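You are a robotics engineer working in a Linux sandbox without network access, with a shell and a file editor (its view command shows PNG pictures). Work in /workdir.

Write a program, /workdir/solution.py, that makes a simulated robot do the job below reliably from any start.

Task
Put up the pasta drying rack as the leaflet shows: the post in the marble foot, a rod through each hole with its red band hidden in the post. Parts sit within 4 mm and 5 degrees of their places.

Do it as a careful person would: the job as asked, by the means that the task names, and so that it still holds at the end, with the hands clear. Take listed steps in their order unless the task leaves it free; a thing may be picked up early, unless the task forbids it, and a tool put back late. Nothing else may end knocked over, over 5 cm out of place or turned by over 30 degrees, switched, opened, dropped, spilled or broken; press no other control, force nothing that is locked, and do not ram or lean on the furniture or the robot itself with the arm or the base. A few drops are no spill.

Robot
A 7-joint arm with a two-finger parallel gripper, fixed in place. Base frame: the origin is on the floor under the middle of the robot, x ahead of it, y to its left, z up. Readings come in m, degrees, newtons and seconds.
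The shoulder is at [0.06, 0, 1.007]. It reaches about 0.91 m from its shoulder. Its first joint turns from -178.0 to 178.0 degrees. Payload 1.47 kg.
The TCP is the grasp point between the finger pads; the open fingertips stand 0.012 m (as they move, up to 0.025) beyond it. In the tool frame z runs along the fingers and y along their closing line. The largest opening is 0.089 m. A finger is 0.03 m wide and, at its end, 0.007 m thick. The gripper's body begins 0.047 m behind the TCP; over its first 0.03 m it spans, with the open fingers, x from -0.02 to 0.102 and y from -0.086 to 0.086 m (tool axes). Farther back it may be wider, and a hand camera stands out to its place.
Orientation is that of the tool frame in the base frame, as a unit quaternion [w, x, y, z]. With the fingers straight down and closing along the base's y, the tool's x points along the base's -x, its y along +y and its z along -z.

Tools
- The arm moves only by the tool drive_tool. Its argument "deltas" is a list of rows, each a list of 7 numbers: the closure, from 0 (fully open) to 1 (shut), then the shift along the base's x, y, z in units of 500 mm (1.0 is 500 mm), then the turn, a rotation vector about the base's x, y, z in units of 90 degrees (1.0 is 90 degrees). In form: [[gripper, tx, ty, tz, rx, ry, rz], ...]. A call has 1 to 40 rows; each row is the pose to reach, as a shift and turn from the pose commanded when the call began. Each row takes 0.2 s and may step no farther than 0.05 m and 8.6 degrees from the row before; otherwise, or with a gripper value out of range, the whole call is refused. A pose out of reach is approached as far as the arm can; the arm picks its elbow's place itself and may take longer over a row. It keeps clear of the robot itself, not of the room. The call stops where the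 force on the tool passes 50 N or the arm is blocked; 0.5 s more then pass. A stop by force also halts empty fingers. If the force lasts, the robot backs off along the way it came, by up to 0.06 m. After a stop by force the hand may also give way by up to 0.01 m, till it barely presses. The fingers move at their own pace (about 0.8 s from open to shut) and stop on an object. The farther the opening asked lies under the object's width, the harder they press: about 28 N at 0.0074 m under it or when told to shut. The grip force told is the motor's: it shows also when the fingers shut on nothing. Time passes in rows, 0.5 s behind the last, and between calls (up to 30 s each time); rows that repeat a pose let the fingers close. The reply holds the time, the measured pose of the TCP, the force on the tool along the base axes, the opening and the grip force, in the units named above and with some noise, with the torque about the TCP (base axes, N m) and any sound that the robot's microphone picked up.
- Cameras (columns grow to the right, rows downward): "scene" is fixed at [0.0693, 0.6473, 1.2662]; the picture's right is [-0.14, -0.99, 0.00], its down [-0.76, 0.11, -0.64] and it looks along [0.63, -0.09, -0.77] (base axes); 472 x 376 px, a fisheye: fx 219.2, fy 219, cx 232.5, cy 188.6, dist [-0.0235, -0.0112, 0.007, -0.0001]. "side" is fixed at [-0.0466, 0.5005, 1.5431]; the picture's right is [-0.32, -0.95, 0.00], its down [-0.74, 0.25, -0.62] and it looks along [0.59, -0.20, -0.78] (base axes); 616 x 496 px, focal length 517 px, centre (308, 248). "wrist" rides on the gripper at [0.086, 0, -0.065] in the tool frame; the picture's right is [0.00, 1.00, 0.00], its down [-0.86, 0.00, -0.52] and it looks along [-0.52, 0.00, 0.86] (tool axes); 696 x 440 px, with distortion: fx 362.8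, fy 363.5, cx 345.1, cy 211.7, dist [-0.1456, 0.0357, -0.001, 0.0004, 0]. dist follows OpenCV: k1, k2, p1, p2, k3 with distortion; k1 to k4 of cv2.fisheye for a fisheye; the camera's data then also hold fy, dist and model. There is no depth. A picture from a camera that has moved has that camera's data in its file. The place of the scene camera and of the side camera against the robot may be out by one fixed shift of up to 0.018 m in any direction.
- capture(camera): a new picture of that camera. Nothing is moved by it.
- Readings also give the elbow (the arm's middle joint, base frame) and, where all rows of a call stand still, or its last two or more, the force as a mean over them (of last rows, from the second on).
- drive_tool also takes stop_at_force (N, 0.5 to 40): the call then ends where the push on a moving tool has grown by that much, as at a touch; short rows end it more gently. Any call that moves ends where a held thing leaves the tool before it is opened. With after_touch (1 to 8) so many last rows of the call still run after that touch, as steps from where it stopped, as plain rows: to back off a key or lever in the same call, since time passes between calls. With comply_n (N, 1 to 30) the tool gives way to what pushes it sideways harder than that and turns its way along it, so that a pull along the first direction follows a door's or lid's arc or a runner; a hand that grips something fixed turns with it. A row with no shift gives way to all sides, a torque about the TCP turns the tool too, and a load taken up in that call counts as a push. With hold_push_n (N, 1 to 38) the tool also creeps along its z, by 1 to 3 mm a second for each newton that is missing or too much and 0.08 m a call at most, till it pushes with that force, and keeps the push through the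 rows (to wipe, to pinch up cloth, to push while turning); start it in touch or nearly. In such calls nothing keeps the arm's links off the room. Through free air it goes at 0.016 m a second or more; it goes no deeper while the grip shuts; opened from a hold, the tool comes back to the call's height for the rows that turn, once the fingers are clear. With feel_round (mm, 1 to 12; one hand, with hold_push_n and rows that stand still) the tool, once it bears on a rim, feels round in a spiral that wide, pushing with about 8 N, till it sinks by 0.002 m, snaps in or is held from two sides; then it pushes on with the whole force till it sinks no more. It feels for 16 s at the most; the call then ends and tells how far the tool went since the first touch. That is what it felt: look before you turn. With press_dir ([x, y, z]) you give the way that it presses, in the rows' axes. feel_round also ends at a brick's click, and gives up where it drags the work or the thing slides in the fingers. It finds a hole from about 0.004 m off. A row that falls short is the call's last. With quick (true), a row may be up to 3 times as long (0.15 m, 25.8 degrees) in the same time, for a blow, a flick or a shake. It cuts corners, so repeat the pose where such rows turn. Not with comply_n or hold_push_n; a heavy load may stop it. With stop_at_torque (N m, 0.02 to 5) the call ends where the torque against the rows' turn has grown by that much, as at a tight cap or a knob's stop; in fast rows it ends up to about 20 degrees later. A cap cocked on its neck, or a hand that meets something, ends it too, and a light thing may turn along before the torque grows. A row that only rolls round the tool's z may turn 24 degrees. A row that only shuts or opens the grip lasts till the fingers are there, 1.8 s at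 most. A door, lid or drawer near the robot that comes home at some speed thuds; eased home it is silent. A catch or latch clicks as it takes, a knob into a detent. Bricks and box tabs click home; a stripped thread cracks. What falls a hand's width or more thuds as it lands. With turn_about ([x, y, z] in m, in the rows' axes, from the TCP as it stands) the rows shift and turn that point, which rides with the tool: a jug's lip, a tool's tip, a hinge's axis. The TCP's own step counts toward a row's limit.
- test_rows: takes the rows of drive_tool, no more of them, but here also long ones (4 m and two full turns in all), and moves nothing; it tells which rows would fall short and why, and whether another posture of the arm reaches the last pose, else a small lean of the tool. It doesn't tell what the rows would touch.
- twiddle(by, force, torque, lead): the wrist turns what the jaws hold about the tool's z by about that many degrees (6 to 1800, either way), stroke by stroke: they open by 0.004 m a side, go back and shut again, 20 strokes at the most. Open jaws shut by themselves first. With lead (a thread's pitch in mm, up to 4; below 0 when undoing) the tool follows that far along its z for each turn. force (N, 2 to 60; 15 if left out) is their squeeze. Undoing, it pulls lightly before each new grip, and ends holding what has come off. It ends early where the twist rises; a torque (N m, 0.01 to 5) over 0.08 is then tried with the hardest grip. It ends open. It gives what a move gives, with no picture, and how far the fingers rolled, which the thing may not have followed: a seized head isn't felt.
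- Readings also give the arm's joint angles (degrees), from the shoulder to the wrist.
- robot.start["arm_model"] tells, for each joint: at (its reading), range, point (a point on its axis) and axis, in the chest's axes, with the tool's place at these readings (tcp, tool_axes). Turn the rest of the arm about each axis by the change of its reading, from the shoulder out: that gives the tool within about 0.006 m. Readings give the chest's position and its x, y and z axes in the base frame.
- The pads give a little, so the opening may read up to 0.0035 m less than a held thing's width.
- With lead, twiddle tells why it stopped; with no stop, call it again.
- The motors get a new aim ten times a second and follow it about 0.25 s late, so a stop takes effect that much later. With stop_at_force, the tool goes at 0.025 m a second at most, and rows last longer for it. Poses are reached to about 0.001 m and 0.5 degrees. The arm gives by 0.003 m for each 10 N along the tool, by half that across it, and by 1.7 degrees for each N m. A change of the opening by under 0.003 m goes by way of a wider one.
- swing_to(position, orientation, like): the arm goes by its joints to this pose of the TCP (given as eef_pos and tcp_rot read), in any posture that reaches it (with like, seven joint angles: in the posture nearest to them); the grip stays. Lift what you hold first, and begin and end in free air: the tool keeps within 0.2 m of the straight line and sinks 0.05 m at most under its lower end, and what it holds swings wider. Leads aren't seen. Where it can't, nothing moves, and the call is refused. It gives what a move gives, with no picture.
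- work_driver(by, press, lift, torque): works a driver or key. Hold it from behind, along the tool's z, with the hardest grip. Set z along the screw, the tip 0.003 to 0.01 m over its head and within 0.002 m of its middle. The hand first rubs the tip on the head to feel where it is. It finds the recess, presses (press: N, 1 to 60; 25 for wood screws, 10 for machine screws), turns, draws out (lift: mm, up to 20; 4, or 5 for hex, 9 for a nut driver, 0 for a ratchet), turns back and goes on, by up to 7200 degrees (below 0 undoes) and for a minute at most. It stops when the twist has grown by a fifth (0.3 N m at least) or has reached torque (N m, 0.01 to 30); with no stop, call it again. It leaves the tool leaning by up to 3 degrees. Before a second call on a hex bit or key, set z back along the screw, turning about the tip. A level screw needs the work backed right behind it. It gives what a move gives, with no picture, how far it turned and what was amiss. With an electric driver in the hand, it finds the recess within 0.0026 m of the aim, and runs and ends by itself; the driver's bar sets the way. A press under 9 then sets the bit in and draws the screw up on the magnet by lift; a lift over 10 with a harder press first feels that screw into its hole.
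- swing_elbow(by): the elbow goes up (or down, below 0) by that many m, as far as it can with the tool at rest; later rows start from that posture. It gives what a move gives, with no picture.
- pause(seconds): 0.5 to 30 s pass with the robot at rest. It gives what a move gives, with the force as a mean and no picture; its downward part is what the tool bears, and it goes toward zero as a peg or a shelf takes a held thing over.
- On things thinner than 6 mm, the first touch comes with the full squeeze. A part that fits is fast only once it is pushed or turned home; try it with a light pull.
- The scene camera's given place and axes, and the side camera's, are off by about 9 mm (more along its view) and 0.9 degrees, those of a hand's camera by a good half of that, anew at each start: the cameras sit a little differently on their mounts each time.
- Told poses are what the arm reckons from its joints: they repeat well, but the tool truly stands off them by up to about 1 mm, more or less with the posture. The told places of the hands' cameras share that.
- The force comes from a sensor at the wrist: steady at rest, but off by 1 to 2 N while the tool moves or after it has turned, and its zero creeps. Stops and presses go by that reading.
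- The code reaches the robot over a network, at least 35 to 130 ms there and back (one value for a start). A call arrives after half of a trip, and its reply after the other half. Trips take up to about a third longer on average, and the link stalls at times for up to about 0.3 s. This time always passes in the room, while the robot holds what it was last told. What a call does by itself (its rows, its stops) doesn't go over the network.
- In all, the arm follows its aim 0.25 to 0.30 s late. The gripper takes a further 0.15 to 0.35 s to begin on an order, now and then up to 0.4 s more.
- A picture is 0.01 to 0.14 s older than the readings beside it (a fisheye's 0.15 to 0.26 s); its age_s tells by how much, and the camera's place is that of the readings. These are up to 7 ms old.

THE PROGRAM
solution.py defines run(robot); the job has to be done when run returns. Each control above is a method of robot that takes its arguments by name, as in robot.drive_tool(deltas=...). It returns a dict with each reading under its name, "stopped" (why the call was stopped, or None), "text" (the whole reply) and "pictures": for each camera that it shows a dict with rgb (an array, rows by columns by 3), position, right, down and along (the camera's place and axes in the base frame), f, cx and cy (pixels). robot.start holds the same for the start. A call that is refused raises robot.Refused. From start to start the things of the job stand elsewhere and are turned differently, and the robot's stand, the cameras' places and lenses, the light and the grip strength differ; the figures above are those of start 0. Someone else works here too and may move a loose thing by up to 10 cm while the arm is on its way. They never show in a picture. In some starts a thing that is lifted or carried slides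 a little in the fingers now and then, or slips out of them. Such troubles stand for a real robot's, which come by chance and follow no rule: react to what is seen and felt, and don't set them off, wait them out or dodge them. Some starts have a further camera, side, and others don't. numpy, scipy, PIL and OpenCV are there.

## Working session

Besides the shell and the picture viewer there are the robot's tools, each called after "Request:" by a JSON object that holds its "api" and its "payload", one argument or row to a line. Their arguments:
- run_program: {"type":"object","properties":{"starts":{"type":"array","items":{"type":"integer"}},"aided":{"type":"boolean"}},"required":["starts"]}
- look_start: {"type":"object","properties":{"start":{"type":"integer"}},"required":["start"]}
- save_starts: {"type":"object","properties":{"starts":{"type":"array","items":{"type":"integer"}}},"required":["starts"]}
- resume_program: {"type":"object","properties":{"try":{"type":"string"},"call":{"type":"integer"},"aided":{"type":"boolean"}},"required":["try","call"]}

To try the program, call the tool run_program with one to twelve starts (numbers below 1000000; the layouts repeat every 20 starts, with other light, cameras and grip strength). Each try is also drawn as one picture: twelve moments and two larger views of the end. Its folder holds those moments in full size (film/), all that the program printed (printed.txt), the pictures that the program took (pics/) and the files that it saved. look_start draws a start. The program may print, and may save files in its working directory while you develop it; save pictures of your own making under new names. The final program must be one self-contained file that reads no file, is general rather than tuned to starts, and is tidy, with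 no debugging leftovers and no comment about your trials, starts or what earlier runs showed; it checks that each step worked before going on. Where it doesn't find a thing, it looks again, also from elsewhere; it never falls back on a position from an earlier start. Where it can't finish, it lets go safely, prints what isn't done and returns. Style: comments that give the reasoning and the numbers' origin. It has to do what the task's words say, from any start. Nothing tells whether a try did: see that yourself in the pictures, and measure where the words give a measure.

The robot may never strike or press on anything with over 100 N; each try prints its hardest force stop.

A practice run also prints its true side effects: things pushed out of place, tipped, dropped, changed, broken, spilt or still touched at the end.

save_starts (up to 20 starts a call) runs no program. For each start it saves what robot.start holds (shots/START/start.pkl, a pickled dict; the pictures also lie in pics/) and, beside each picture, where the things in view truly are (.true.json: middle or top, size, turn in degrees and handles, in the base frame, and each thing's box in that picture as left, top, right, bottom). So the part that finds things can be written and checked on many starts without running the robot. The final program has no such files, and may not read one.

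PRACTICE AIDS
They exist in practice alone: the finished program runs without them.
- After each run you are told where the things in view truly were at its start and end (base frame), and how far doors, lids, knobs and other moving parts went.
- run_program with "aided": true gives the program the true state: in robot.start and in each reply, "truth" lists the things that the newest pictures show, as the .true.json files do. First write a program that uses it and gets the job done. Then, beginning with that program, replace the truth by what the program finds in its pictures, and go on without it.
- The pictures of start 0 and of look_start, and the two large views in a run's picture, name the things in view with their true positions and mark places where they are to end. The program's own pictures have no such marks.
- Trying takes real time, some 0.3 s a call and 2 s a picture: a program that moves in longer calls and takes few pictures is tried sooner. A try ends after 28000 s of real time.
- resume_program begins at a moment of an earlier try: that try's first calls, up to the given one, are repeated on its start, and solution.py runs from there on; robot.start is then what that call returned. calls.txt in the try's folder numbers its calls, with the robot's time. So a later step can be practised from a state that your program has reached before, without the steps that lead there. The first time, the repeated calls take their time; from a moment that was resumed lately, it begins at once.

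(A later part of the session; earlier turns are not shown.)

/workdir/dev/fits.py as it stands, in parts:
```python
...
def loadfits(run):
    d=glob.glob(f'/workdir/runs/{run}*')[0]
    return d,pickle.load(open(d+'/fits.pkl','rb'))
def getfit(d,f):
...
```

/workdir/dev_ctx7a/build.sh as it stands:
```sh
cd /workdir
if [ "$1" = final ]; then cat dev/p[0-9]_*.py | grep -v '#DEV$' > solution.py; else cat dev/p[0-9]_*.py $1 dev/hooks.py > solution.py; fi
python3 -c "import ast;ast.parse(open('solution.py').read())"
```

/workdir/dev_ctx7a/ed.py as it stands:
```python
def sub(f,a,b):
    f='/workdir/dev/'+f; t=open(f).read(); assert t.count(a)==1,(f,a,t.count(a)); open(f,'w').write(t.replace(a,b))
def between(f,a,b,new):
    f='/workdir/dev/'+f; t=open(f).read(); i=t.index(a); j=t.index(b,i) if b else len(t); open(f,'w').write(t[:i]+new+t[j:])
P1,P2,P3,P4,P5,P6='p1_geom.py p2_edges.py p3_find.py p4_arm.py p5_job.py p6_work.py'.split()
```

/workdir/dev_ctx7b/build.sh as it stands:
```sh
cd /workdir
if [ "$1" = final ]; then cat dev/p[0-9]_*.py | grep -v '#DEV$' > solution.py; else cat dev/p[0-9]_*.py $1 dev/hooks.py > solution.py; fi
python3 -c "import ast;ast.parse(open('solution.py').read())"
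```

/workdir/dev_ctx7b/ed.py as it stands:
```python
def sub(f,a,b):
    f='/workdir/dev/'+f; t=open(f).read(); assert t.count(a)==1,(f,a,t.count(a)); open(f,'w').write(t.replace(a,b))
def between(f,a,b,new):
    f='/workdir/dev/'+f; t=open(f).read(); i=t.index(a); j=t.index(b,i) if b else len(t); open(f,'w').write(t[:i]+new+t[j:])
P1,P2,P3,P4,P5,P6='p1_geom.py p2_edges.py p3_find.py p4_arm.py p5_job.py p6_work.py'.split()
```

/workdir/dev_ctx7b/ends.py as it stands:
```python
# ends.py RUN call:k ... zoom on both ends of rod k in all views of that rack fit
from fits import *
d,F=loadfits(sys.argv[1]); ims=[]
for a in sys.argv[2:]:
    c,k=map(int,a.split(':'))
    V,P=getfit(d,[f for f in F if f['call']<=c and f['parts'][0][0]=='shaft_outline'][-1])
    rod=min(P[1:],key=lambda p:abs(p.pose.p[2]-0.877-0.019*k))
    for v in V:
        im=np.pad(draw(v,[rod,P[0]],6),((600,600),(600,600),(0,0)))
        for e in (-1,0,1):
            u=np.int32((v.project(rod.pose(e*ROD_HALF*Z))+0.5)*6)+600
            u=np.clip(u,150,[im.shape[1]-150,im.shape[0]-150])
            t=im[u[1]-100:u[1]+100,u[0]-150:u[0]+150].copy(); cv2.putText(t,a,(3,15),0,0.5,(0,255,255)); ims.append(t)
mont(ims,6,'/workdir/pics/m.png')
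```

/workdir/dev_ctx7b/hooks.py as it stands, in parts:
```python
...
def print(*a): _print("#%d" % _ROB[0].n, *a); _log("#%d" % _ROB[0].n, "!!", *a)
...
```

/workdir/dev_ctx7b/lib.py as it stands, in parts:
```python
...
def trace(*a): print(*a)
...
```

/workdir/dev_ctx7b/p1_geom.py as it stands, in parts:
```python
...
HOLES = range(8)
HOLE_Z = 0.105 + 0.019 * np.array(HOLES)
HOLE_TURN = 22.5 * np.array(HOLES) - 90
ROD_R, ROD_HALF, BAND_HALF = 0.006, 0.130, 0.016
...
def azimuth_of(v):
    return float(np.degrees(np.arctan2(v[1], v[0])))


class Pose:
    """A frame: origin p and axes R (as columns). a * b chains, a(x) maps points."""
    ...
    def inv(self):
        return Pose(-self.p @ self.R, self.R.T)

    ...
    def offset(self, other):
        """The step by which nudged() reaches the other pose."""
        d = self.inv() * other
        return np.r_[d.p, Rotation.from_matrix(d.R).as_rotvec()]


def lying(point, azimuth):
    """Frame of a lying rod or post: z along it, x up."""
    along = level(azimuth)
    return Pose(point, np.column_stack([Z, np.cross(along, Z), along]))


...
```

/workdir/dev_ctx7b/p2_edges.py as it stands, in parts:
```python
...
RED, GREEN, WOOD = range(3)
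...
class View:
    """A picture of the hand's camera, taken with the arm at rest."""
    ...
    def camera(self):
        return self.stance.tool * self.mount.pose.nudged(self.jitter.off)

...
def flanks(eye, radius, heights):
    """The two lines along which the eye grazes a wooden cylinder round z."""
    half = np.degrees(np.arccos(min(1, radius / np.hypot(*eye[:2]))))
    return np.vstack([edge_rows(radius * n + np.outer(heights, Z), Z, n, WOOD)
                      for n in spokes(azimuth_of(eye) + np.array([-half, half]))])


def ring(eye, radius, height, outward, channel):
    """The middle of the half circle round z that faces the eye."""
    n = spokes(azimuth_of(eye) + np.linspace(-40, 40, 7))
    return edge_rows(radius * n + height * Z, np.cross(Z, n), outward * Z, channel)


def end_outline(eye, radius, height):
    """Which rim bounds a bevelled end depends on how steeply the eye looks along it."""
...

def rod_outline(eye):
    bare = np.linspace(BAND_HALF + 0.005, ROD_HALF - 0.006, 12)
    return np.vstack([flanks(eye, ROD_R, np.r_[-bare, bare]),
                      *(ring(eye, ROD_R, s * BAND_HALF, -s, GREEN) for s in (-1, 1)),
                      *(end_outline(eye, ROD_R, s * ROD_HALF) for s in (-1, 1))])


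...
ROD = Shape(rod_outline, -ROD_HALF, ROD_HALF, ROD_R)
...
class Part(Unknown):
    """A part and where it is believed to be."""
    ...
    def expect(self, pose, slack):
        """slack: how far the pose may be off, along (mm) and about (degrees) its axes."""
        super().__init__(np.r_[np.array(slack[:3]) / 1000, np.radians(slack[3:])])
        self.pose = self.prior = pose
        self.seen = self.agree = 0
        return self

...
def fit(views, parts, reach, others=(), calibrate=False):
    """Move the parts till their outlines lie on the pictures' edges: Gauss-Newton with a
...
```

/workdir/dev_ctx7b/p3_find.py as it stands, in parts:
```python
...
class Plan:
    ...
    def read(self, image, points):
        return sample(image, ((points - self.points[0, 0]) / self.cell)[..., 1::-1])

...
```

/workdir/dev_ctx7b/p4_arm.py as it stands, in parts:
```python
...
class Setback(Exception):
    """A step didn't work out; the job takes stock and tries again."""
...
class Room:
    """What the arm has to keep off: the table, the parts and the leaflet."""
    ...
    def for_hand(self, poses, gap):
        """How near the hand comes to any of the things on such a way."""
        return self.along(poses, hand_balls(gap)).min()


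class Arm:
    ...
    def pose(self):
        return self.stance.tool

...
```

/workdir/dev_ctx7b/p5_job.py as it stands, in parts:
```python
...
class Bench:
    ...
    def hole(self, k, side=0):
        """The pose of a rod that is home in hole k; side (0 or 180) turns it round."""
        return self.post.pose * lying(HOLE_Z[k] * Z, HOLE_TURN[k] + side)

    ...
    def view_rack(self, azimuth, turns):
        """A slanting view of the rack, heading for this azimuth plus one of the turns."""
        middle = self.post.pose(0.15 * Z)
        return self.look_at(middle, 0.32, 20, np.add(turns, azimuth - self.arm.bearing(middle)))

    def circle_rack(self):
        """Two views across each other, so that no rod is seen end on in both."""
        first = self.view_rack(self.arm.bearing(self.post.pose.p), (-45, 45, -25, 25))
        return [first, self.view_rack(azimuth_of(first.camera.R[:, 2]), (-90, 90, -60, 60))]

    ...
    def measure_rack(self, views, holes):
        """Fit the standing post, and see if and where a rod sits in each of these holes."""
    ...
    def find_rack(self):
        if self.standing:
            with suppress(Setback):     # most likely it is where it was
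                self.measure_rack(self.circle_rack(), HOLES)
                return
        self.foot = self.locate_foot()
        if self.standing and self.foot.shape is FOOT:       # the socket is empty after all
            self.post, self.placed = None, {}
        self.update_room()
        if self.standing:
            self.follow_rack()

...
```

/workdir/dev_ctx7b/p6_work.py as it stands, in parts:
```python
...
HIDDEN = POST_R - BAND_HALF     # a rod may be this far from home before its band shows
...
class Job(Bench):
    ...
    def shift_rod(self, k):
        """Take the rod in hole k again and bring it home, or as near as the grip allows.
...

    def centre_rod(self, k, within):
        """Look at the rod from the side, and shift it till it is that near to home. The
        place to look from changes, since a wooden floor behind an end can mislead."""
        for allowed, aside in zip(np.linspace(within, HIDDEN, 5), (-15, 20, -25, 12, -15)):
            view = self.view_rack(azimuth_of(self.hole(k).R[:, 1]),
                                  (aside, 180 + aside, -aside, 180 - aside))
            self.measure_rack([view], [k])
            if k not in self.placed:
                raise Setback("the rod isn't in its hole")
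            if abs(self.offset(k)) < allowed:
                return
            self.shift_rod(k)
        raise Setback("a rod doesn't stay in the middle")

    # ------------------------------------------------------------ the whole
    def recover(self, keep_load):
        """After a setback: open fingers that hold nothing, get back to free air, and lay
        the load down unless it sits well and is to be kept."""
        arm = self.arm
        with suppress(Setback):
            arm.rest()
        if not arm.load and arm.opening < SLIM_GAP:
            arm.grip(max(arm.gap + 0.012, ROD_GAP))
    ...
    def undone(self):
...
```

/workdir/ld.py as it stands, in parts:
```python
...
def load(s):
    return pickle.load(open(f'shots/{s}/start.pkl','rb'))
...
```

```bash
cd /workdir; cat > dev/t29.py <<'EOF'
from fits import *
import lib
D=pickle.load(open('/tmp/D.pkl','rb')); FF={}
vi=View.__init__
def init(s,p,*a): vi(s,p,*a); s.raw=np.float32(p['rgb'])
View.__init__=init
rows=[]; GS=(0.6,1,1.6,2.2)
for s,k,c,tt in D:
    if s not in FF: FF={s:loadfits('020_start%d'%s)}
    d,F=FF[s]; row=[]
    for g in GS:
        V,P=getfit(d,[x for x in F if x['call']==c and x['parts'][0][0]=='shaft_outline'][-1]); post=P[0]; r=P[-1]; v=V[0]
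        v.rgb=cv2.GaussianBlur(255*(v.raw/255)**g,(0,0),0.7)
        post.expect(post.prior,(1, 1, 0.7, 0.2, 0.2, 0.7)); fit(V,[post],10,P[1:])
        h=post.pose*lying(HOLE_Z[k]*Z,HOLE_TURN[k]); r.expect(h*Pose(h.inv()(r.pose.p)*Z),(1, 0.5, 5, 1, 0.5, 0.01)); fit(V,[r],4,P[:-1])
        m=h.inv()(r.pose.p)*1000; eye=h.inv()(v.camera.p)
        row.append([(m[2]-tt)*np.sign(eye[2]), m[0], m[1]*np.sign(eye[1]),abs(eye[2]),eye[0],abs(eye[1])])
    rows.append(row)
A=np.array(rows)
for i,g in enumerate(GS): print(g,A[:,i].mean(0).round(2),A[:,i].std(0).round(2))
print(np.corrcoef(A[:,1].T).round(2)[0])
EOF
python3 dev/t29.py
```

```text
0.6 [0.57 0.2  0.24 0.07 0.21 0.21] [0.59 0.32 0.2  0.01 0.04 0.  ]
1 [0.52 0.13 0.23 0.07 0.21 0.21] [0.58 0.33 0.2  0.01 0.04 0.  ]
1.6 [0.44 0.04 0.2  0.07 0.21 0.21] [0.59 0.35 0.2  0.01 0.04 0.  ]
2.2 [ 0.37 -0.04  0.17  0.07  0.21  0.21] [0.6  0.37 0.2  0.01 0.04 0.  ]
[ 1.    0.01  0.3  -0.01  0.04  0.02]
```

```bash
cd /workdir; f(){ awk -F'[# ]' "\$2>=$2 && \$2<=$3" runs/$1/trace.txt | grep -v 'sits\|costs\|travel \[-*[0-9.]* [0-9]*\]\| post <\|REFUSED' | cut -c1-170; echo; }; f 020_start70 185 245; f 020_start70 398 460; f 020_start61 330 385; grep -c . runs/020_*/trace.txt | head -0; grep -h 'JAM\|SOUND' runs/020_*/trace.txt | cut -c1-120
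```

```text
#185 pushed 2 <0.1 -0.4 -0.5 | 0.13 -0.74 -0.02> [-0.4 -0.1 -0.2]
#192 travel [-0.05 20 0 1] 1.42 [101 18 -18 123 -17 24 -124] 2
#196 rod <0.4 1.5 0.5 | -0.04 0.12 -0.00> 0.7583 67 1
#201 held <0.8 0.2 -1.3 | 0.00 -0.10 -0.00> 63 1 0.0116
#201 route [0.03 True]
#201 travel [180 0.4] 0.68 [50 -45 -5 152 -14 55 -149] 2
#202 SOUND heard thud
#202 !! Setback: the part has left the fingers.
#220 confirm [278.7 425.3 746] [0.3085 0.9512 -0.0021] 3 193 1
#220 survey <463.3 407.5 771.7 | -0.00 0.00 45.03> <644.5 482.1 740.0 | 0.00 0.00 43.31> 5 [0.4643 0.4077 0.8889]
#220 travel [-0.05 8 0 1] 3.92 [146 15 -83 142 32 31 145] 2
#224 rod <0.8 0.8 1.3 | -0.07 0.50 -0.00> 0.7468 69 1
#229 held <0.2 -0.4 -0.8 | 0.25 -0.75 -0.00> 47 0.9787 0.0121
#229 route [0.03 True]
#229 travel [180 0.4] 0.83 [63 -37 -16 141 -15 67 -149] 2
#237 held <0.4 0.2 -1.5 | -0.19 -0.13 0.00> 47 0.9362 0.0121
#240 held <-0.0 -0.0 0.0 | -0.00 0.01 -0.00> 47 1 0.0121
#240 on line [0.0467 -0.1797 160.9]
#243 pushed 3 <1.1 0.3 -4.7 | -0.09 -2.80 0.06> [1.9 -0.2 -0.7]

#401 rod <0.6 -0.7 -0.3 | 0.19 0.08 -0.00> 0.7586 67 1
#406 held <0.9 0.3 -1.6 | -0.04 -0.11 -0.00> 63 1 0.0116
#406 route [0.03 True]
#406 travel [180 -0.4] 0.64 [12 -11 0 110 19 85 76] 3
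#412 held <-0.1 0.5 -3.5 | -0.76 7.82 0.04> 45 0.3333 0.0116
#413 route [0.03 True]
#413 travel [<676.7 117.4 740.0 | -100.76 -41.86 -100.76> -0.03 0] 1.81 [-20 17 27 113 97 30 54] 3
#418 stopped: stopped in row 12: the held thing left the tool [0.1, -0.2, 0.0]
#418 !! Setback: the part has left the fingers.
#437 confirm [668.1 107.8 746.3] [0.7051 0.7091 0.0033] 3 201 1
#437 survey <463.3 407.5 771.7 | -0.00 0.00 45.03> <640.0 488.2 740.0 | 0.00 0.00 41.31> 1 [0.4644 0.4076 0.8886]
#441 travel [-0.05 8 0 1] 3.14 [4 25 1 108 7 39 135] 2
#445 rod <0.3 0.2 -0.6 | 0.17 -0.07 -0.00> 0.7467 69 1
#450 held <0.6 0.2 -0.6 | 0.05 -0.42 -0.00> 46 1 0.0116
#450 route [0.03 True]
#450 travel [180 -0.4] 0.91 [22 -12 -3 109 7 83 85] 3
#456 held <-1.7 0.3 -0.1 | -0.20 -1.49 -0.00> 50 0.9 0.0116
#459 held <-0.0 -0.1 0.0 | 0.07 0.05 -0.00> 50 0.96 0.0116
#459 on line [1.01 0.2875 160.3]

#334 travel [-0.05 20 0 -1] 0.67 [40 31 0 93 6 73 15] 1
#337 rod <0.6 2.2 -0.3 | -0.06 -0.03 0.00> 0.7584 67 1
#342 held <0.4 0.1 -0.7 | 0.10 -0.24 -0.00> 62 1 0.0116
#342 route [0.03 True]
#342 travel [180 0.4] 0.46 [33 11 7 80 -10 105 -27] 1
#345 held <0.1 0.2 0.0 | -0.82 0.00 0.00> 62 0.3387 0.0119
#346 route [0.03 True]
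#346 travel [<417.9 246.5 740.0 | 16.74 -88.86 16.74> 0.03 0] 0.8 [31 31 0 85 10 127 9] 2
#350 stopped: stopped in row 10: limit [-0.5, 0.2, -0.3]
#368 confirm [373 229.2 757.8] [0.9317 0.3631 -0.0003] 3 228 1
#368 survey <465.3 9.5 771.7 | -0.00 0.00 -0.05> <641.4 65.3 740.0 | 0.00 0.00 -4.67> 1 [0.465 0.0095 0.8885]
#371 travel [-0.05 20 0 -1] 0.93 [28 19 4 112 2 67 10] 2
#375 rod <0.6 0.4 0.1 | 0.06 -0.01 0.00> 0.7583 67 1
#380 held <0.5 0.2 -0.7 | 0.05 -0.30 -0.00> 62 1 0.0116
#380 route [0.03 True]
#380 travel [180 0.4] 0.53 [36 11 4 80 -10 106 -27] 2
#384 held <-0.1 -0.0 0.1 | -0.04 0.03 -0.00> 62 1 0.0116

#118 JAM 1 <1.4 0.5 -3.6 | 0.10 -2.97 -0.00> [0.7 0.1 0.2]
#332 JAM 7 <2.5 -0.1 -18.4 | -0.08 -2.75 -0.05> [0.7 -0.1 -0.1]
#198 JAM 4 <0.8 -0.2 -139.4 | 0.26 0.02 -0.10> [0.2 -0.4 -1.2]
#202 SOUND heard thud
```

```bash
cd /workdir; cat > dev/t30.py <<'EOF'
from fits import *
from truth20 import T
for s in T:
    d,F=loadfits('020_start%d'%s)
    V,P=getfit(d,F[-1]); print(s,len(P),round(Room(P).for_hand([V[-1].stance.tool],0.024),3),end=' | ')
EOF
python3 dev/t30.py; echo; for s in 62 69 70; do grep sits runs/020_start$s/trace.txt | tail -11 | cut -c1-70; echo; done
```

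```text
45 9 0.082 | 61 9 0.076 | 62 9 0.104 | 63 9 0.101 | 64 9 0.077 | 65 9 0.087 | 66 9 0.083 | 67 9 0.1 | 68 9 0.087 | 69 9 0.106 | 70 9 0.114 | 71 9 0.098 | 
#356    sits 2 [0.1933 0.4778 -0.9428] 0.3553 71 0.8732
#356    sits 3 [-0.1142 -0.1034 -1.844] -0.0343 80 0.8625
#356    sits 4 [-0.0617 -0.0609 -2.905] -0.0055 91 0.9011
#356    sits 5 [0.0415 -0.7042 0.2436] 0.1502 78 0.9103
#356    sits 6 [-0.0488 -0.2272 1.183] 0.1516 84 0.9048
#356    sits 7 [-0.349 0.1978 2.401] -0.5872 92 0.913
#359    sits 4 [0.1645 0.345 -2.534] -0.2992 47 0.9362
#369    sits 4 [0.4088 0.5743 0.9128] -0.1624 47 0.8723
#372    sits 7 [0.184 -0.2238 2.118] -0.7349 57 0.9474
#382    sits 7 [0.4947 -0.3078 -2.402] -0.3022 56 0.9464
#392    sits 7 [0.2601 -0.4913 1.288] 0.3512 57 0.9298

#328    sits 0 [-0.0838 -0.0257 -0.4187] 0.1288 76 1
#328    sits 1 [-0.2514 -0.3685 0.6289] 0.214 72 0.9583
#328    sits 2 [-0.3532 -0.5337 1.993] 0.0232 70 0.8429
#328    sits 3 [0.1494 -0.684 4.39] 0.1076 82 0.9146
#328    sits 4 [0.1506 -0.8272 0.5541] -0.0402 91 0.8462
#328    sits 5 [0.6945 0.8033 -0.0347] 0.2844 77 0.9221
#328    sits 6 [0.2881 0.281 0.4785] 0.0308 84 0.8452
#328    sits 7 [0.6353 -0.262 -2.07] 0.4841 87 0.8506
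#331    sits 3 [0.0115 -0.4537 4.324] -0.3127 43 0.8372
#341    sits 3 [0.2043 -0.3157 0.3725] 0.3299 43 0.9302
#344    sits 7 [0.5569 -0.2176 -1.796] 0.3021 52 0.8846

#480    sits 7 [0.7332 0.4843 2.058] 0.4084 56 0.8929
#490    sits 7 [0.1547 0.4824 -1.418] -0.4116 57 0.8246
#496    sits 0 [-0.1371 -0.1825 -0.3105] 0.5111 81 0.9136
#496    sits 1 [0.1219 -0.29 -0.6675] 0.152 73 0.863
#496    sits 2 [-0.264 -0.2311 0.4465] -0.3239 74 0.8108
#496    sits 3 [0.0414 -0.4251 0.413] -0.2015 82 0.939
#496    sits 4 [0.1098 0.1374 -1.433] -0.1303 91 0.9341
#496    sits 5 [0.121 0.5873 0.0283] 0.1226 78 0.9103
#496    sits 6 [0.1189 0.0044 2.352] 0.1962 84 0.8333
#496    sits 7 [0.2688 0.1577 -1.605] -0.5232 98 0.8163
#499    sits 6 [0.5222 0.5996 0.0232] -0.4638 46 0.913
```

```bash
cd /workdir; cat > dev/t31.py <<'EOF'
from fits import *
from truth20 import T
import re
for s in T:
    d,F=loadfits('020_start%d'%s); L=open(d+'/trace.txt').read().split('\n'); last=None; tr=None
    for l in L:
        m=re.match(r'#(\d+) +sits (\d)',l)
        if re.search(r'travel \[(0|180) \[',l): tr=l.split('travel ')[1].split('] ')[0]
        if 'pushed' in l or 'JAM' in l: pu=l.split('<')[1]
        if m:
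            c,k=int(m[1]),int(m[2]); x=[x for x in F if x['call']==c and x['parts'][0][0]=='shaft_outline'][-1]
            if len(x['views'])>1: last=None; continue
            post=Pose(*x['parts'][0][1]); rod=Pose(*x['parts'][-1][1]); h=post*lying(HOLE_Z[k]*Z,HOLE_TURN[k])
            if last and last[0]==k and tr:
                a=h.R[:,2]*1000; e0=(last[2].p-last[1].p)@a
                if abs(e0)<6: print(s,k,'%5.1f -> %5.1f rod moved %5.1f post %5.1f'%(e0,(rod.p-h.p)@a,(rod.p-last[2].p)@a,(h.p-last[1].p)@a),tr,'|',pu)
            last=(k,h,rod); tr=None
EOF
python3 dev/t31.py
```

```text
45 6  -1.1 ->   0.9 rod moved   2.0 post   0.0 [180 [-0.105 20 | -0.6 0.1 -0.3 | -0.21 0.14 -0.08> [0.5 0.1 0.4]
61 0  -1.9 ->   2.0 rod moved   4.0 post   0.0 [0 [-0.105 20 | 0.7 -0.5 0.1 | 0.17 -0.97 0.01> [-0 0.1 0.3]
61 0   2.0 ->   0.0 rod moved  -1.5 post   0.5 [180 [-0.105 20 | 0.5 0.3 0.1 | 0.11 -1.00 0.09> [-0.3 -0.5 -0.2]
61 1  -2.1 ->   2.2 rod moved   5.1 post   0.9 [0 [-0.105 20 | 0.0 0.4 0.4 | -0.01 -0.89 0.27> [-1.5 0.4 1.5]
61 1   2.2 ->  -0.5 rod moved  -3.0 post  -0.3 [180 [-0.105 20 | 0.8 -0.4 0.1 | 0.14 -0.98 -0.17> [-0 0.1 0.1]
62 0  -1.3 ->   0.9 rod moved   1.8 post  -0.3 [0 [-0.105 20 | 0.3 0.2 0.0 | -0.13 -0.51 0.07> [-0.1 -0.1 -0.1]
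62 4   1.5 ->   1.6 rod moved  -0.3 post  -0.3 [180 [-0.055 20 | 0.3 0.1 -0.4 | -0.09 -0.30 -0.12> [0 0.1 -0.1]
62 4   1.6 ->  -0.5 rod moved  -2.3 post  -0.2 [180 [-0.055 20 | 0.7 -0.2 -0.8 | -0.20 -0.50 -0.07> [0 -0.1 0.3]
62 4  -2.5 ->   0.9 rod moved   2.9 post  -0.5 [0 [-0.105 20 | 0.2 0.5 0.1 | -0.02 -0.70 -0.05> [-0.4 -0.3 0]
62 7   2.1 ->  -2.4 rod moved  -4.5 post   0.0 [180 [-0.105 20 | 0.0 0.5 0.3 | -0.03 -0.54 -0.04> [-0.3 -0.1 -0]
62 7  -2.4 ->   1.3 rod moved   3.9 post   0.3 [180 [-0.105 20 | -0.0 0.3 -0.4 | -0.07 0.47 0.02> [0.1 -0.1 0.2]
63 0  -1.7 ->  -0.8 rod moved   0.6 post  -0.3 [0 [-0.105 20 | 0.6 0.4 -0.3 | -0.08 -1.01 -0.18> [-0.2 -0 -0.2]
63 1  -1.3 ->  -0.9 rod moved  -0.2 post  -0.6 [0 [-0.08 20 | 0.9 0.6 -0.3 | -0.21 -0.69 -0.07> [-0.4 -0.3 0.1]
63 2  -1.6 ->   0.1 rod moved   1.0 post  -0.7 [0 [-0.055 20 | 0.2 -0.5 -0.2 | 0.29 -0.62 -0.12> [-0.1 0.4 0.1]
63 6  -1.0 ->   0.6 rod moved   1.9 post   0.3 [0 [-0.105 20 | -0.1 0.1 -0.3 | -0.25 -0.13 -0.17> [-0.1 0.1 0.4]
64 1  -1.2 ->  -0.3 rod moved   0.5 post  -0.4 [0 [-0.08 20 | 0.2 0.4 -0.4 | -0.15 -0.16 0.14> [0 -0.2 -0.3]
64 4  -2.1 ->   0.0 rod moved   2.4 post   0.3 [180 [-0.105 20 | 0.4 0.9 0.4 | -0.09 0.69 -0.16> [-0.1 0 0.1]
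64 5  -2.8 ->   1.0 rod moved   3.3 post  -0.6 [180 [-0.105 20 | 0.2 -0.0 -0.3 | -0.00 0.79 -0.25> [0 0 0.2]
64 6  -2.5 ->   1.2 rod moved   3.7 post  -0.0 [180 [-0.105 20 | 0.1 0.2 -0.2 | -0.10 0.60 0.01> [0.1 0.1 0.2]
64 7  -2.0 ->   2.2 rod moved   4.4 post   0.2 [180 [-0.105 20 | 0.1 0.2 0.1 | -0.06 0.48 0.20> [0.4 0.1 0.3]
64 7   2.2 ->  -2.5 rod moved  -5.2 post  -0.6 [180 [-0.105 20 | 0.1 -0.2 0.0 | -0.03 -0.51 -0.15> [-0.3 0.2 0]
64 7  -2.5 ->   1.5 rod moved   4.6 post   0.6 [180 [-0.105 20 | 0.2 0.2 0.0 | -0.13 0.36 -0.20> [-0 0.2 0.2]
65 1  -1.6 ->  -0.3 rod moved   1.7 post   0.5 [180 [-0.105 20 | 0.4 0.4 0.6 | -0.14 0.72 0.16> [0.6 -0.3 -0.1]
65 7   3.2 ->  -3.4 rod moved  -7.6 post  -1.0 [180 [-0.105 20 | 0.4 0.7 0.1 | -0.19 -0.71 0.11> [-0.1 -0.2 0.1]
65 7  -3.4 ->  -0.4 rod moved   4.1 post   1.1 [180 [-0.105 20 | 0.3 0.1 0.3 | 0.14 0.82 -0.14> [0.4 -0.2 0.4]
66 0   1.3 ->  -1.1 rod moved  -2.1 post   0.3 [180 [-0.08 20 | -0.1 0.0 0.3 | 0.03 -0.64 0.11> [-0.2 -0.2 0.1]
66 7  -2.0 ->   2.1 rod moved   4.3 post   0.2 [180 [-0.105 20 | -0.1 -0.1 -0.2 | 0.02 0.36 -0.02> [-0.3 -0 0]
66 7   2.1 ->  -0.6 rod moved  -3.0 post  -0.4 [180 [-0.105 20 | 0.9 0.3 -0.4 | 0.14 -0.26 -0.17> [-0 -0.2 0.2]
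67 3  -2.3 ->   0.5 rod moved   2.9 post   0.1 [180 [-0.105 20 | 0.8 0.4 0.2 | 0.05 0.95 -0.06> [0.1 0.1 0.3]
67 4  -1.2 ->   0.4 rod moved   1.2 post  -0.5 [180 [-0.105 20 | -0.1 0.4 0.2 | 0.08 0.08 -0.01> [0.2 0.2 0.1]
67 5  -1.7 ->   0.9 rod moved   2.1 post  -0.5 [180 [-0.105 20 | 0.2 0.1 -0.0 | 0.14 0.17 0.10> [0.4 0.1 -0.2]
67 6  -2.3 ->   0.8 rod moved   2.4 post  -0.6 [0 [-0.105 20 | 0.4 -0.0 0.1 | -0.15 -0.65 -0.20> [-0.7 0.2 0.2]
67 7  -1.4 ->   0.4 rod moved   2.6 post   0.9 [0 [-0.105 20 | 1.2 -0.8 -0.1 | 0.27 -0.24 -0.14> [-0.3 0.5 0.4]
68 1   1.0 ->   0.7 rod moved  -0.3 post   0.0 [180 [-0.105 20 | 0.3 -0.2 -0.5 | -0.01 -0.28 -0.25> [-0.3 -0.6 0.2]
68 2   1.1 ->   0.7 rod moved  -0.7 post  -0.2 [180 [-0.105 20 | 0.3 0.1 -0.3 | 0.12 -0.40 -0.23> [-0.1 -0.4 0]
68 3   3.4 ->  -2.1 rod moved  -5.3 post   0.1 [0 [-0.105 20 | 0.6 0.3 0.0 | -0.20 1.01 -0.23> [0.3 -0.2 0.4]
68 3  -2.1 ->  -0.7 rod moved   1.6 post   0.2 [0 [-0.105 20 | 1.1 -0.2 -0.0 | 0.22 -0.50 0.11> [-0.1 0.1 -0.1]
69 2  -1.1 ->  -1.3 rod moved   0.2 post   0.3 [180 [-0.105 20 | -0.2 0.1 0.2 | -0.00 0.23 0.08> [0.1 -0.1 -0.1]
69 2  -1.3 ->   1.5 rod moved   2.2 post  -0.5 [180 [-0.105 20 | 0.0 -0.7 -0.0 | 0.04 0.37 0.13> [0.6 0.3 -0]
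69 4   5.7 ->   0.7 rod moved  -4.6 post   0.5 [180 [-0.105 20 | 0.4 0.3 -0.1 | -0.24 -1.80 -0.12> [-0.3 0.4 0.1]
69 6  -1.4 ->  -0.2 rod moved   1.7 post   0.4 [180 [-0.105 20 | 0.1 -0.3 0.4 | 0.15 0.13 0.21> [0.2 -0.1 0.1]
69 3   4.3 ->   0.4 rod moved  -4.5 post  -0.5 [180 [-0.105 20 | 0.0 -0.1 -0.2 | 0.16 -1.68 0.05> [0.4 -0.2 -0.1]
70 1  -1.4 ->  -1.4 rod moved   0.2 post   0.2 [0 [-0.08 20 | 0.0 -0.5 0.2 | 0.06 -0.86 -0.05> [-0 -0.4 0.2]
70 1  -1.4 ->   0.9 rod moved   1.8 post  -0.5 [180 [-0.105 20 | -0.1 -0.2 -0.3 | 0.08 0.38 0.06> [0.1 -0.3 0.1]
70 2   1.5 ->  -2.0 rod moved  -3.7 post  -0.1 [180 [-0.105 20 | 0.1 -0.3 -0.2 | 0.13 -0.54 -0.21> [-0.5 0.4 -0.1]
70 2  -2.0 ->   1.8 rod moved   3.2 post  -0.6 [180 [-0.105 20 | 0.2 -0.1 -0.3 | 0.08 0.73 -0.00> [0.3 -0.2 0]
70 2   1.8 ->  -1.7 rod moved  -2.5 post   0.9 [180 [-0.105 20 | 0.1 -0.4 -0.5 | 0.13 -0.74 -0.02> [-0.4 -0.1 -0.2]
70 3   3.6 ->  -1.1 rod moved  -4.3 post   0.3 [180 [-0.105 20 | 0.6 0.3 -0.4 | -0.08 -1.03 0.06> [-0.4 -0.1 -0.1]
70 5  -2.6 ->   1.6 rod moved   4.0 post  -0.2 [180 [-0.105 20 | -0.2 0.2 0.3 | -0.12 0.56 0.11> [0.3 0.2 -0.4]
70 5   1.6 ->  -0.3 rod moved  -1.9 post  -0.0 [180 [-0.105 20 | 0.1 0.3 0.1 | 0.10 -0.23 0.21> [-0.4 -0.1 0.1]
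70 6  -2.3 ->   1.8 rod moved   3.9 post  -0.2 [180 [-0.105 20 | 0.4 0.4 -0.1 | 0.04 0.50 -0.13> [0.7 -0.3 0.3]
70 6   1.8 ->  -1.7 rod moved  -3.4 post   0.1 [180 [-0.105 20 | 0.0 0.1 0.5 | -0.01 -0.51 -0.13> [-0.6 -0.3 0.2]
70 6  -1.7 ->   1.7 rod moved   3.7 post   0.3 [180 [-0.105 20 | 0.3 0.3 -0.1 | -0.09 0.42 0.15> [0.2 -0.3 0.1]
70 7  -2.3 ->   2.0 rod moved   4.2 post  -0.1 [180 [-0.105 20 | -0.3 -0.8 0.0 | 0.11 0.41 -0.11> [-0 0.2 -0.2]
70 7   2.0 ->  -1.4 rod moved  -3.6 post  -0.1 [180 [-0.105 20 | 0.3 -0.3 -0.3 | -0.03 -0.40 0.23> [-0.3 -0 0.4]
71 0  -1.4 ->  -1.3 rod moved  -0.4 post  -0.5 [180 [-0.105 20 | 0.3 0.9 0.3 | -0.22 1.03 -0.07> [-0 -0.2 -0.1]
71 0  -1.3 ->   1.2 rod moved   2.5 post  -0.1 [0 [-0.105 20 | -0.2 0.1 0.1 | -0.07 -0.86 0.02> [-0.2 -0.1 -0.1]
71 1  -1.1 ->  -1.3 rod moved  -0.0 post   0.2 [0 [-0.08 20 | 0.3 -0.2 -0.4 | 0.15 -0.29 -0.06> [0.4 -0.3 -0.1]
71 1  -1.3 ->   1.4 rod moved   1.8 post  -0.9 [0 [-0.08 20 | -0.1 -0.4 -0.4 | 0.07 -0.64 -0.23> [-0.3 0 -0.1]
71 2  -1.2 ->  -0.8 rod moved   0.5 post   0.1 [180 [-0.105 20 | -0.1 -0.0 -0.1 | 0.14 0.67 0.14> [0.1 0.2 0.2]
71 3  -1.4 ->   0.6 rod moved   1.8 post  -0.2 [180 [-0.105 20 | -0.0 0.4 0.3 | 0.01 0.52 -0.26> [0.2 -0.2 0.4]
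71 4  -1.0 ->   0.5 rod moved   1.3 post  -0.2 [180 [-0.105 20 | 0.1 -0.5 0.3 | 0.15 0.02 0.01> [0.1 0 0]
71 5  -1.6 ->   0.5 rod moved   1.9 post  -0.2 [180 [-0.105 20 | 0.2 0.7 -0.3 | -0.16 0.37 -0.21> [-0.1 -0.4 0.2]
71 6  -2.3 ->   1.4 rod moved   3.4 post  -0.3 [180 [-0.105 20 | 0.3 0.1 0.3 | -0.07 0.68 0.22> [0.5 0 -0.1]
71 6   1.4 ->  -2.1 rod moved  -2.5 post   0.9 [180 [-0.105 20 | -0.2 0.0 0.0 | 0.15 -0.36 0.20> [-0.2 -0 -0.1]
71 6  -2.1 ->   1.2 rod moved   2.6 post  -0.7 [180 [-0.105 20 | 0.2 -0.1 0.1 | 0.12 0.47 0.10> [0 -0.1 0.2]
```

```bash
cd /workdir; cat > dev/t32.py <<'EOF'
from fits import *
import lib
D=pickle.load(open('/tmp/D.pkl','rb')); FF={}
rows=[]; GS=list(product((4,3,2),(0,0.4),(0,-0.6)))
for s,k,c,tt in D:
    if s not in FF: FF={s:loadfits('020_start%d'%s)}
    d,F=FF[s]; row=[]
    V,P=getfit(d,[x for x in F if x['call']==c and x['parts'][0][0]=='shaft_outline'][-1]); post=P[0]; r0=P[-1]; v=V[0]
    for er,dl,sag in GS:
        def ol(eye):
            bare = np.linspace(BAND_HALF + 0.005, ROD_HALF - 0.006, 12)
            return np.vstack([flanks(eye, ROD_R, np.r_[-bare, bare]),*(ring(eye,er/1000,s*(ROD_HALF+dl/1000),s,WOOD) for s in (-1,1))])
        h=post.pose*lying(HOLE_Z[k]*Z,HOLE_TURN[k]); r=Part(ROD._replace(outline=ol),h*Pose(h.inv()(r0.pose.p)*Z+sag*X/1000),(1, 0.5, 5, 1, 0.5, 0.01)); fit(V,[r],4,P[:-1])
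        m=h.inv()(r.pose.p)*1000; eye=h.inv()(v.camera.p)
        row.append([(m[2]-tt)*np.sign(eye[2]), m[0], m[1]*np.sign(eye[1])])
    rows.append(row)
A=np.array(rows); K=np.array([d[1] for d in D])
for i,g in enumerate(GS): print(g,A[:,i].mean(0).round(2),A[:,i].std(0).round(2),np.round([A[K==k,i,0].mean() for k in range(8)],1))
EOF
python3 dev/t32.py; python3 dev/ends.py 020_start64 345:7 355:7 181:3 151:2
```

```text
(4, 0, 0) [0.47 0.11 0.21] [0.62 0.35 0.21] [0.7 0.4 0.4 0.4 0.3 0.6 0.6 0.3]
(4, 0, -0.6) [0.5  0.   0.13] [0.62 0.36 0.2 ] [0.8 0.4 0.4 0.4 0.3 0.7 0.6 0.4]
(4, 0.4, 0) [ 0.09 -0.07  0.04] [0.62 0.37 0.22] [ 0.4  0.1  0.1  0.  -0.1  0.2  0.2 -0.1]
(4, 0.4, -0.6) [ 0.13 -0.18 -0.03] [0.62 0.38 0.22] [ 0.4  0.1  0.1  0.1 -0.1  0.3  0.2 -0.1]
(3, 0, 0) [0.7  0.28 0.37] [0.63 0.35 0.18] [0.9 0.5 0.6 0.6 0.5 0.9 0.9 0.7]
(3, 0, -0.6) [0.74 0.15 0.27] [0.62 0.37 0.17] [0.9 0.5 0.6 0.7 0.6 0.9 1.  0.8]
(3, 0.4, 0) [0.33 0.15 0.24] [0.63 0.35 0.2 ] [0.5 0.1 0.3 0.3 0.1 0.5 0.5 0.3]
(3, 0.4, -0.6) [0.37 0.04 0.16] [0.63 0.37 0.2 ] [0.6 0.2 0.3 0.3 0.2 0.5 0.5 0.3]
(2, 0, 0) [0.95 0.23 0.33] [0.64 0.44 0.19] [1.1 0.6 0.9 0.9 0.8 1.2 1.2 1. ]
(2, 0, -0.6) [0.99 0.06 0.2 ] [0.64 0.48 0.2 ] [1.2 0.7 0.9 0.9 0.8 1.2 1.2 1.1]
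(2, 0.4, 0) [0.55 0.3  0.38] [0.64 0.36 0.18] [0.7 0.2 0.4 0.5 0.4 0.7 0.8 0.6]
(2, 0.4, -0.6) [0.59 0.16 0.28] [0.64 0.39 0.17] [0.7 0.3 0.5 0.5 0.4 0.8 0.8 0.7]
```

View /workdir/pics/m.png

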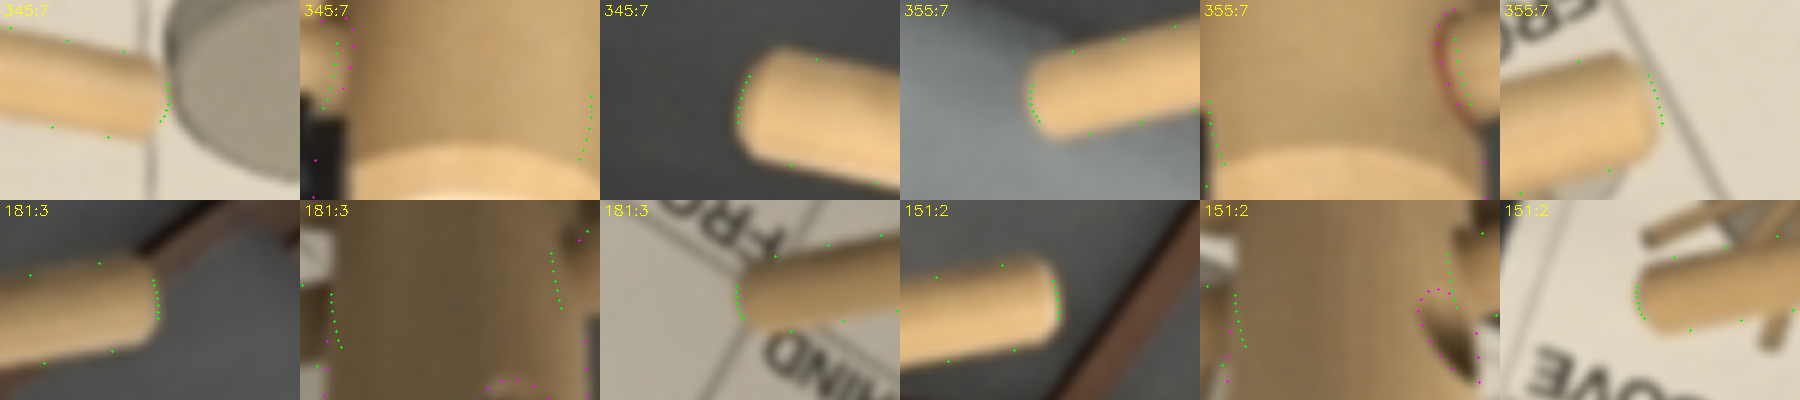

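```bash
cd /workdir; cat > /tmp/e.py <<'EOF'
from ed import *
sub(P2, '''def rod_outline(eye):
    bare''', '''def rod_outline(eye):
    """Flanks, band and ends. Blur makes a bright end show 0.4 mm farther out than it is."""
    bare''')
sub(P2, "end_outline(eye, ROD_R, s * ROD_HALF)", "end_outline(eye, ROD_R, s * (ROD_HALF + 0.0004))")
between(P6, '''    def centre_rod(self''', '''    # ------------------------------------------------------------ the whole''', '''    def centre_rod(self, k, within):
        """Look at the rod from the side, and shift it till it is that near to home; gives the
        number of shifts. Square on, the errors of its two ends cancel. Later looks are from
        elsewhere, since a wooden floor behind an end can mislead."""
        looks = zip(np.linspace(within, HIDDEN, 5), (0, 0, 10, -10, 0))
        for shifts, (allowed, aside) in enumerate(looks):
            view = self.view_rack(azimuth_of(self.hole(k).R[:, 1]) + aside,
                                  (0, 180, -15, 165, 15, 195))
            self.measure_rack([view], [k])
            if k not in self.placed:
                raise Setback("the rod isn't in its hole")
            if abs(self.offset(k)) < allowed:
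                return shifts
            self.shift_rod(k)
        raise Setback("a rod doesn't stay in the middle")

''')
sub(P6, '''        self.measure_rack(self.circle_rack(), HOLES)
        for k in [k for k in self.placed if abs(self.offset(k)) > HIDDEN]:
            self.centre_rod(k, HIDDEN)
        if self.undone():
            raise Setback("the last look found a fault")
''', '''        self.inspect()

    def inspect(self):
        """Look the whole rack over and mend it. Shifting one rod may nudge another, so only
        a look after which nothing was touched counts."""
        for _ in range(3):
            self.measure_rack(self.circle_rack(), HOLES)
            astray = [k for k in self.placed if abs(self.offset(k)) > HIDDEN]
            if sum(self.centre_rod(k, HIDDEN) for k in astray) == 0 and not self.undone():
                return
        raise Setback("the last look found a fault")
''')
EOF
(cd dev; PYTHONPATH=.:$PYTHONPATH python3 /tmp/e.py); sh dev/build.sh; (python3 dev/sim.py 12 13 | grep -v ^left | cut -c1-200 > /tmp/a.txt &  python3 dev/sim.py 14 15 | grep -v ^left | cut -c1-200 > /tmp/b.txt; wait); cat /tmp/a.txt /tmp/b.txt
```

```text
== start 12 8 rods The rack is up.
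   calls 242 deg 3714 {1: 26, 'max': 2.23, 2: 14, (0.03, True): 7, 3: 2, 'pieces': 23.0, 'over': 0.6, 'off': 0.0, (0.018, True): 1} cpu 61
== start 13 8 rods The rack is up.
   calls 259 deg 5954 {1: 20, 'max': 3.56, 2: 24, (0.03, True): 7, 'pieces': 23.0, 'over': 0.2, 'off': 0.0, (0.035, False): 1} cpu 60
== start 14 8 rods The rack is up.
   calls 242 deg 5769 {1: 19, 'max': 4.96, 2: 20, (0.03, True): 7, 'pieces': 25.0, 'over': 0.3, 'off': 0.0, (0.035, False): 1, 3: 1} cpu 52
== start 15 8 rods The rack is up.
   calls 259 deg 4089 {1: 28, 'max': 2.15, 2: 17, (0.03, True): 8, 'pieces': 22.0, 'over': 0.6, 'off': 0.0, 3: 1} cpu 81
```

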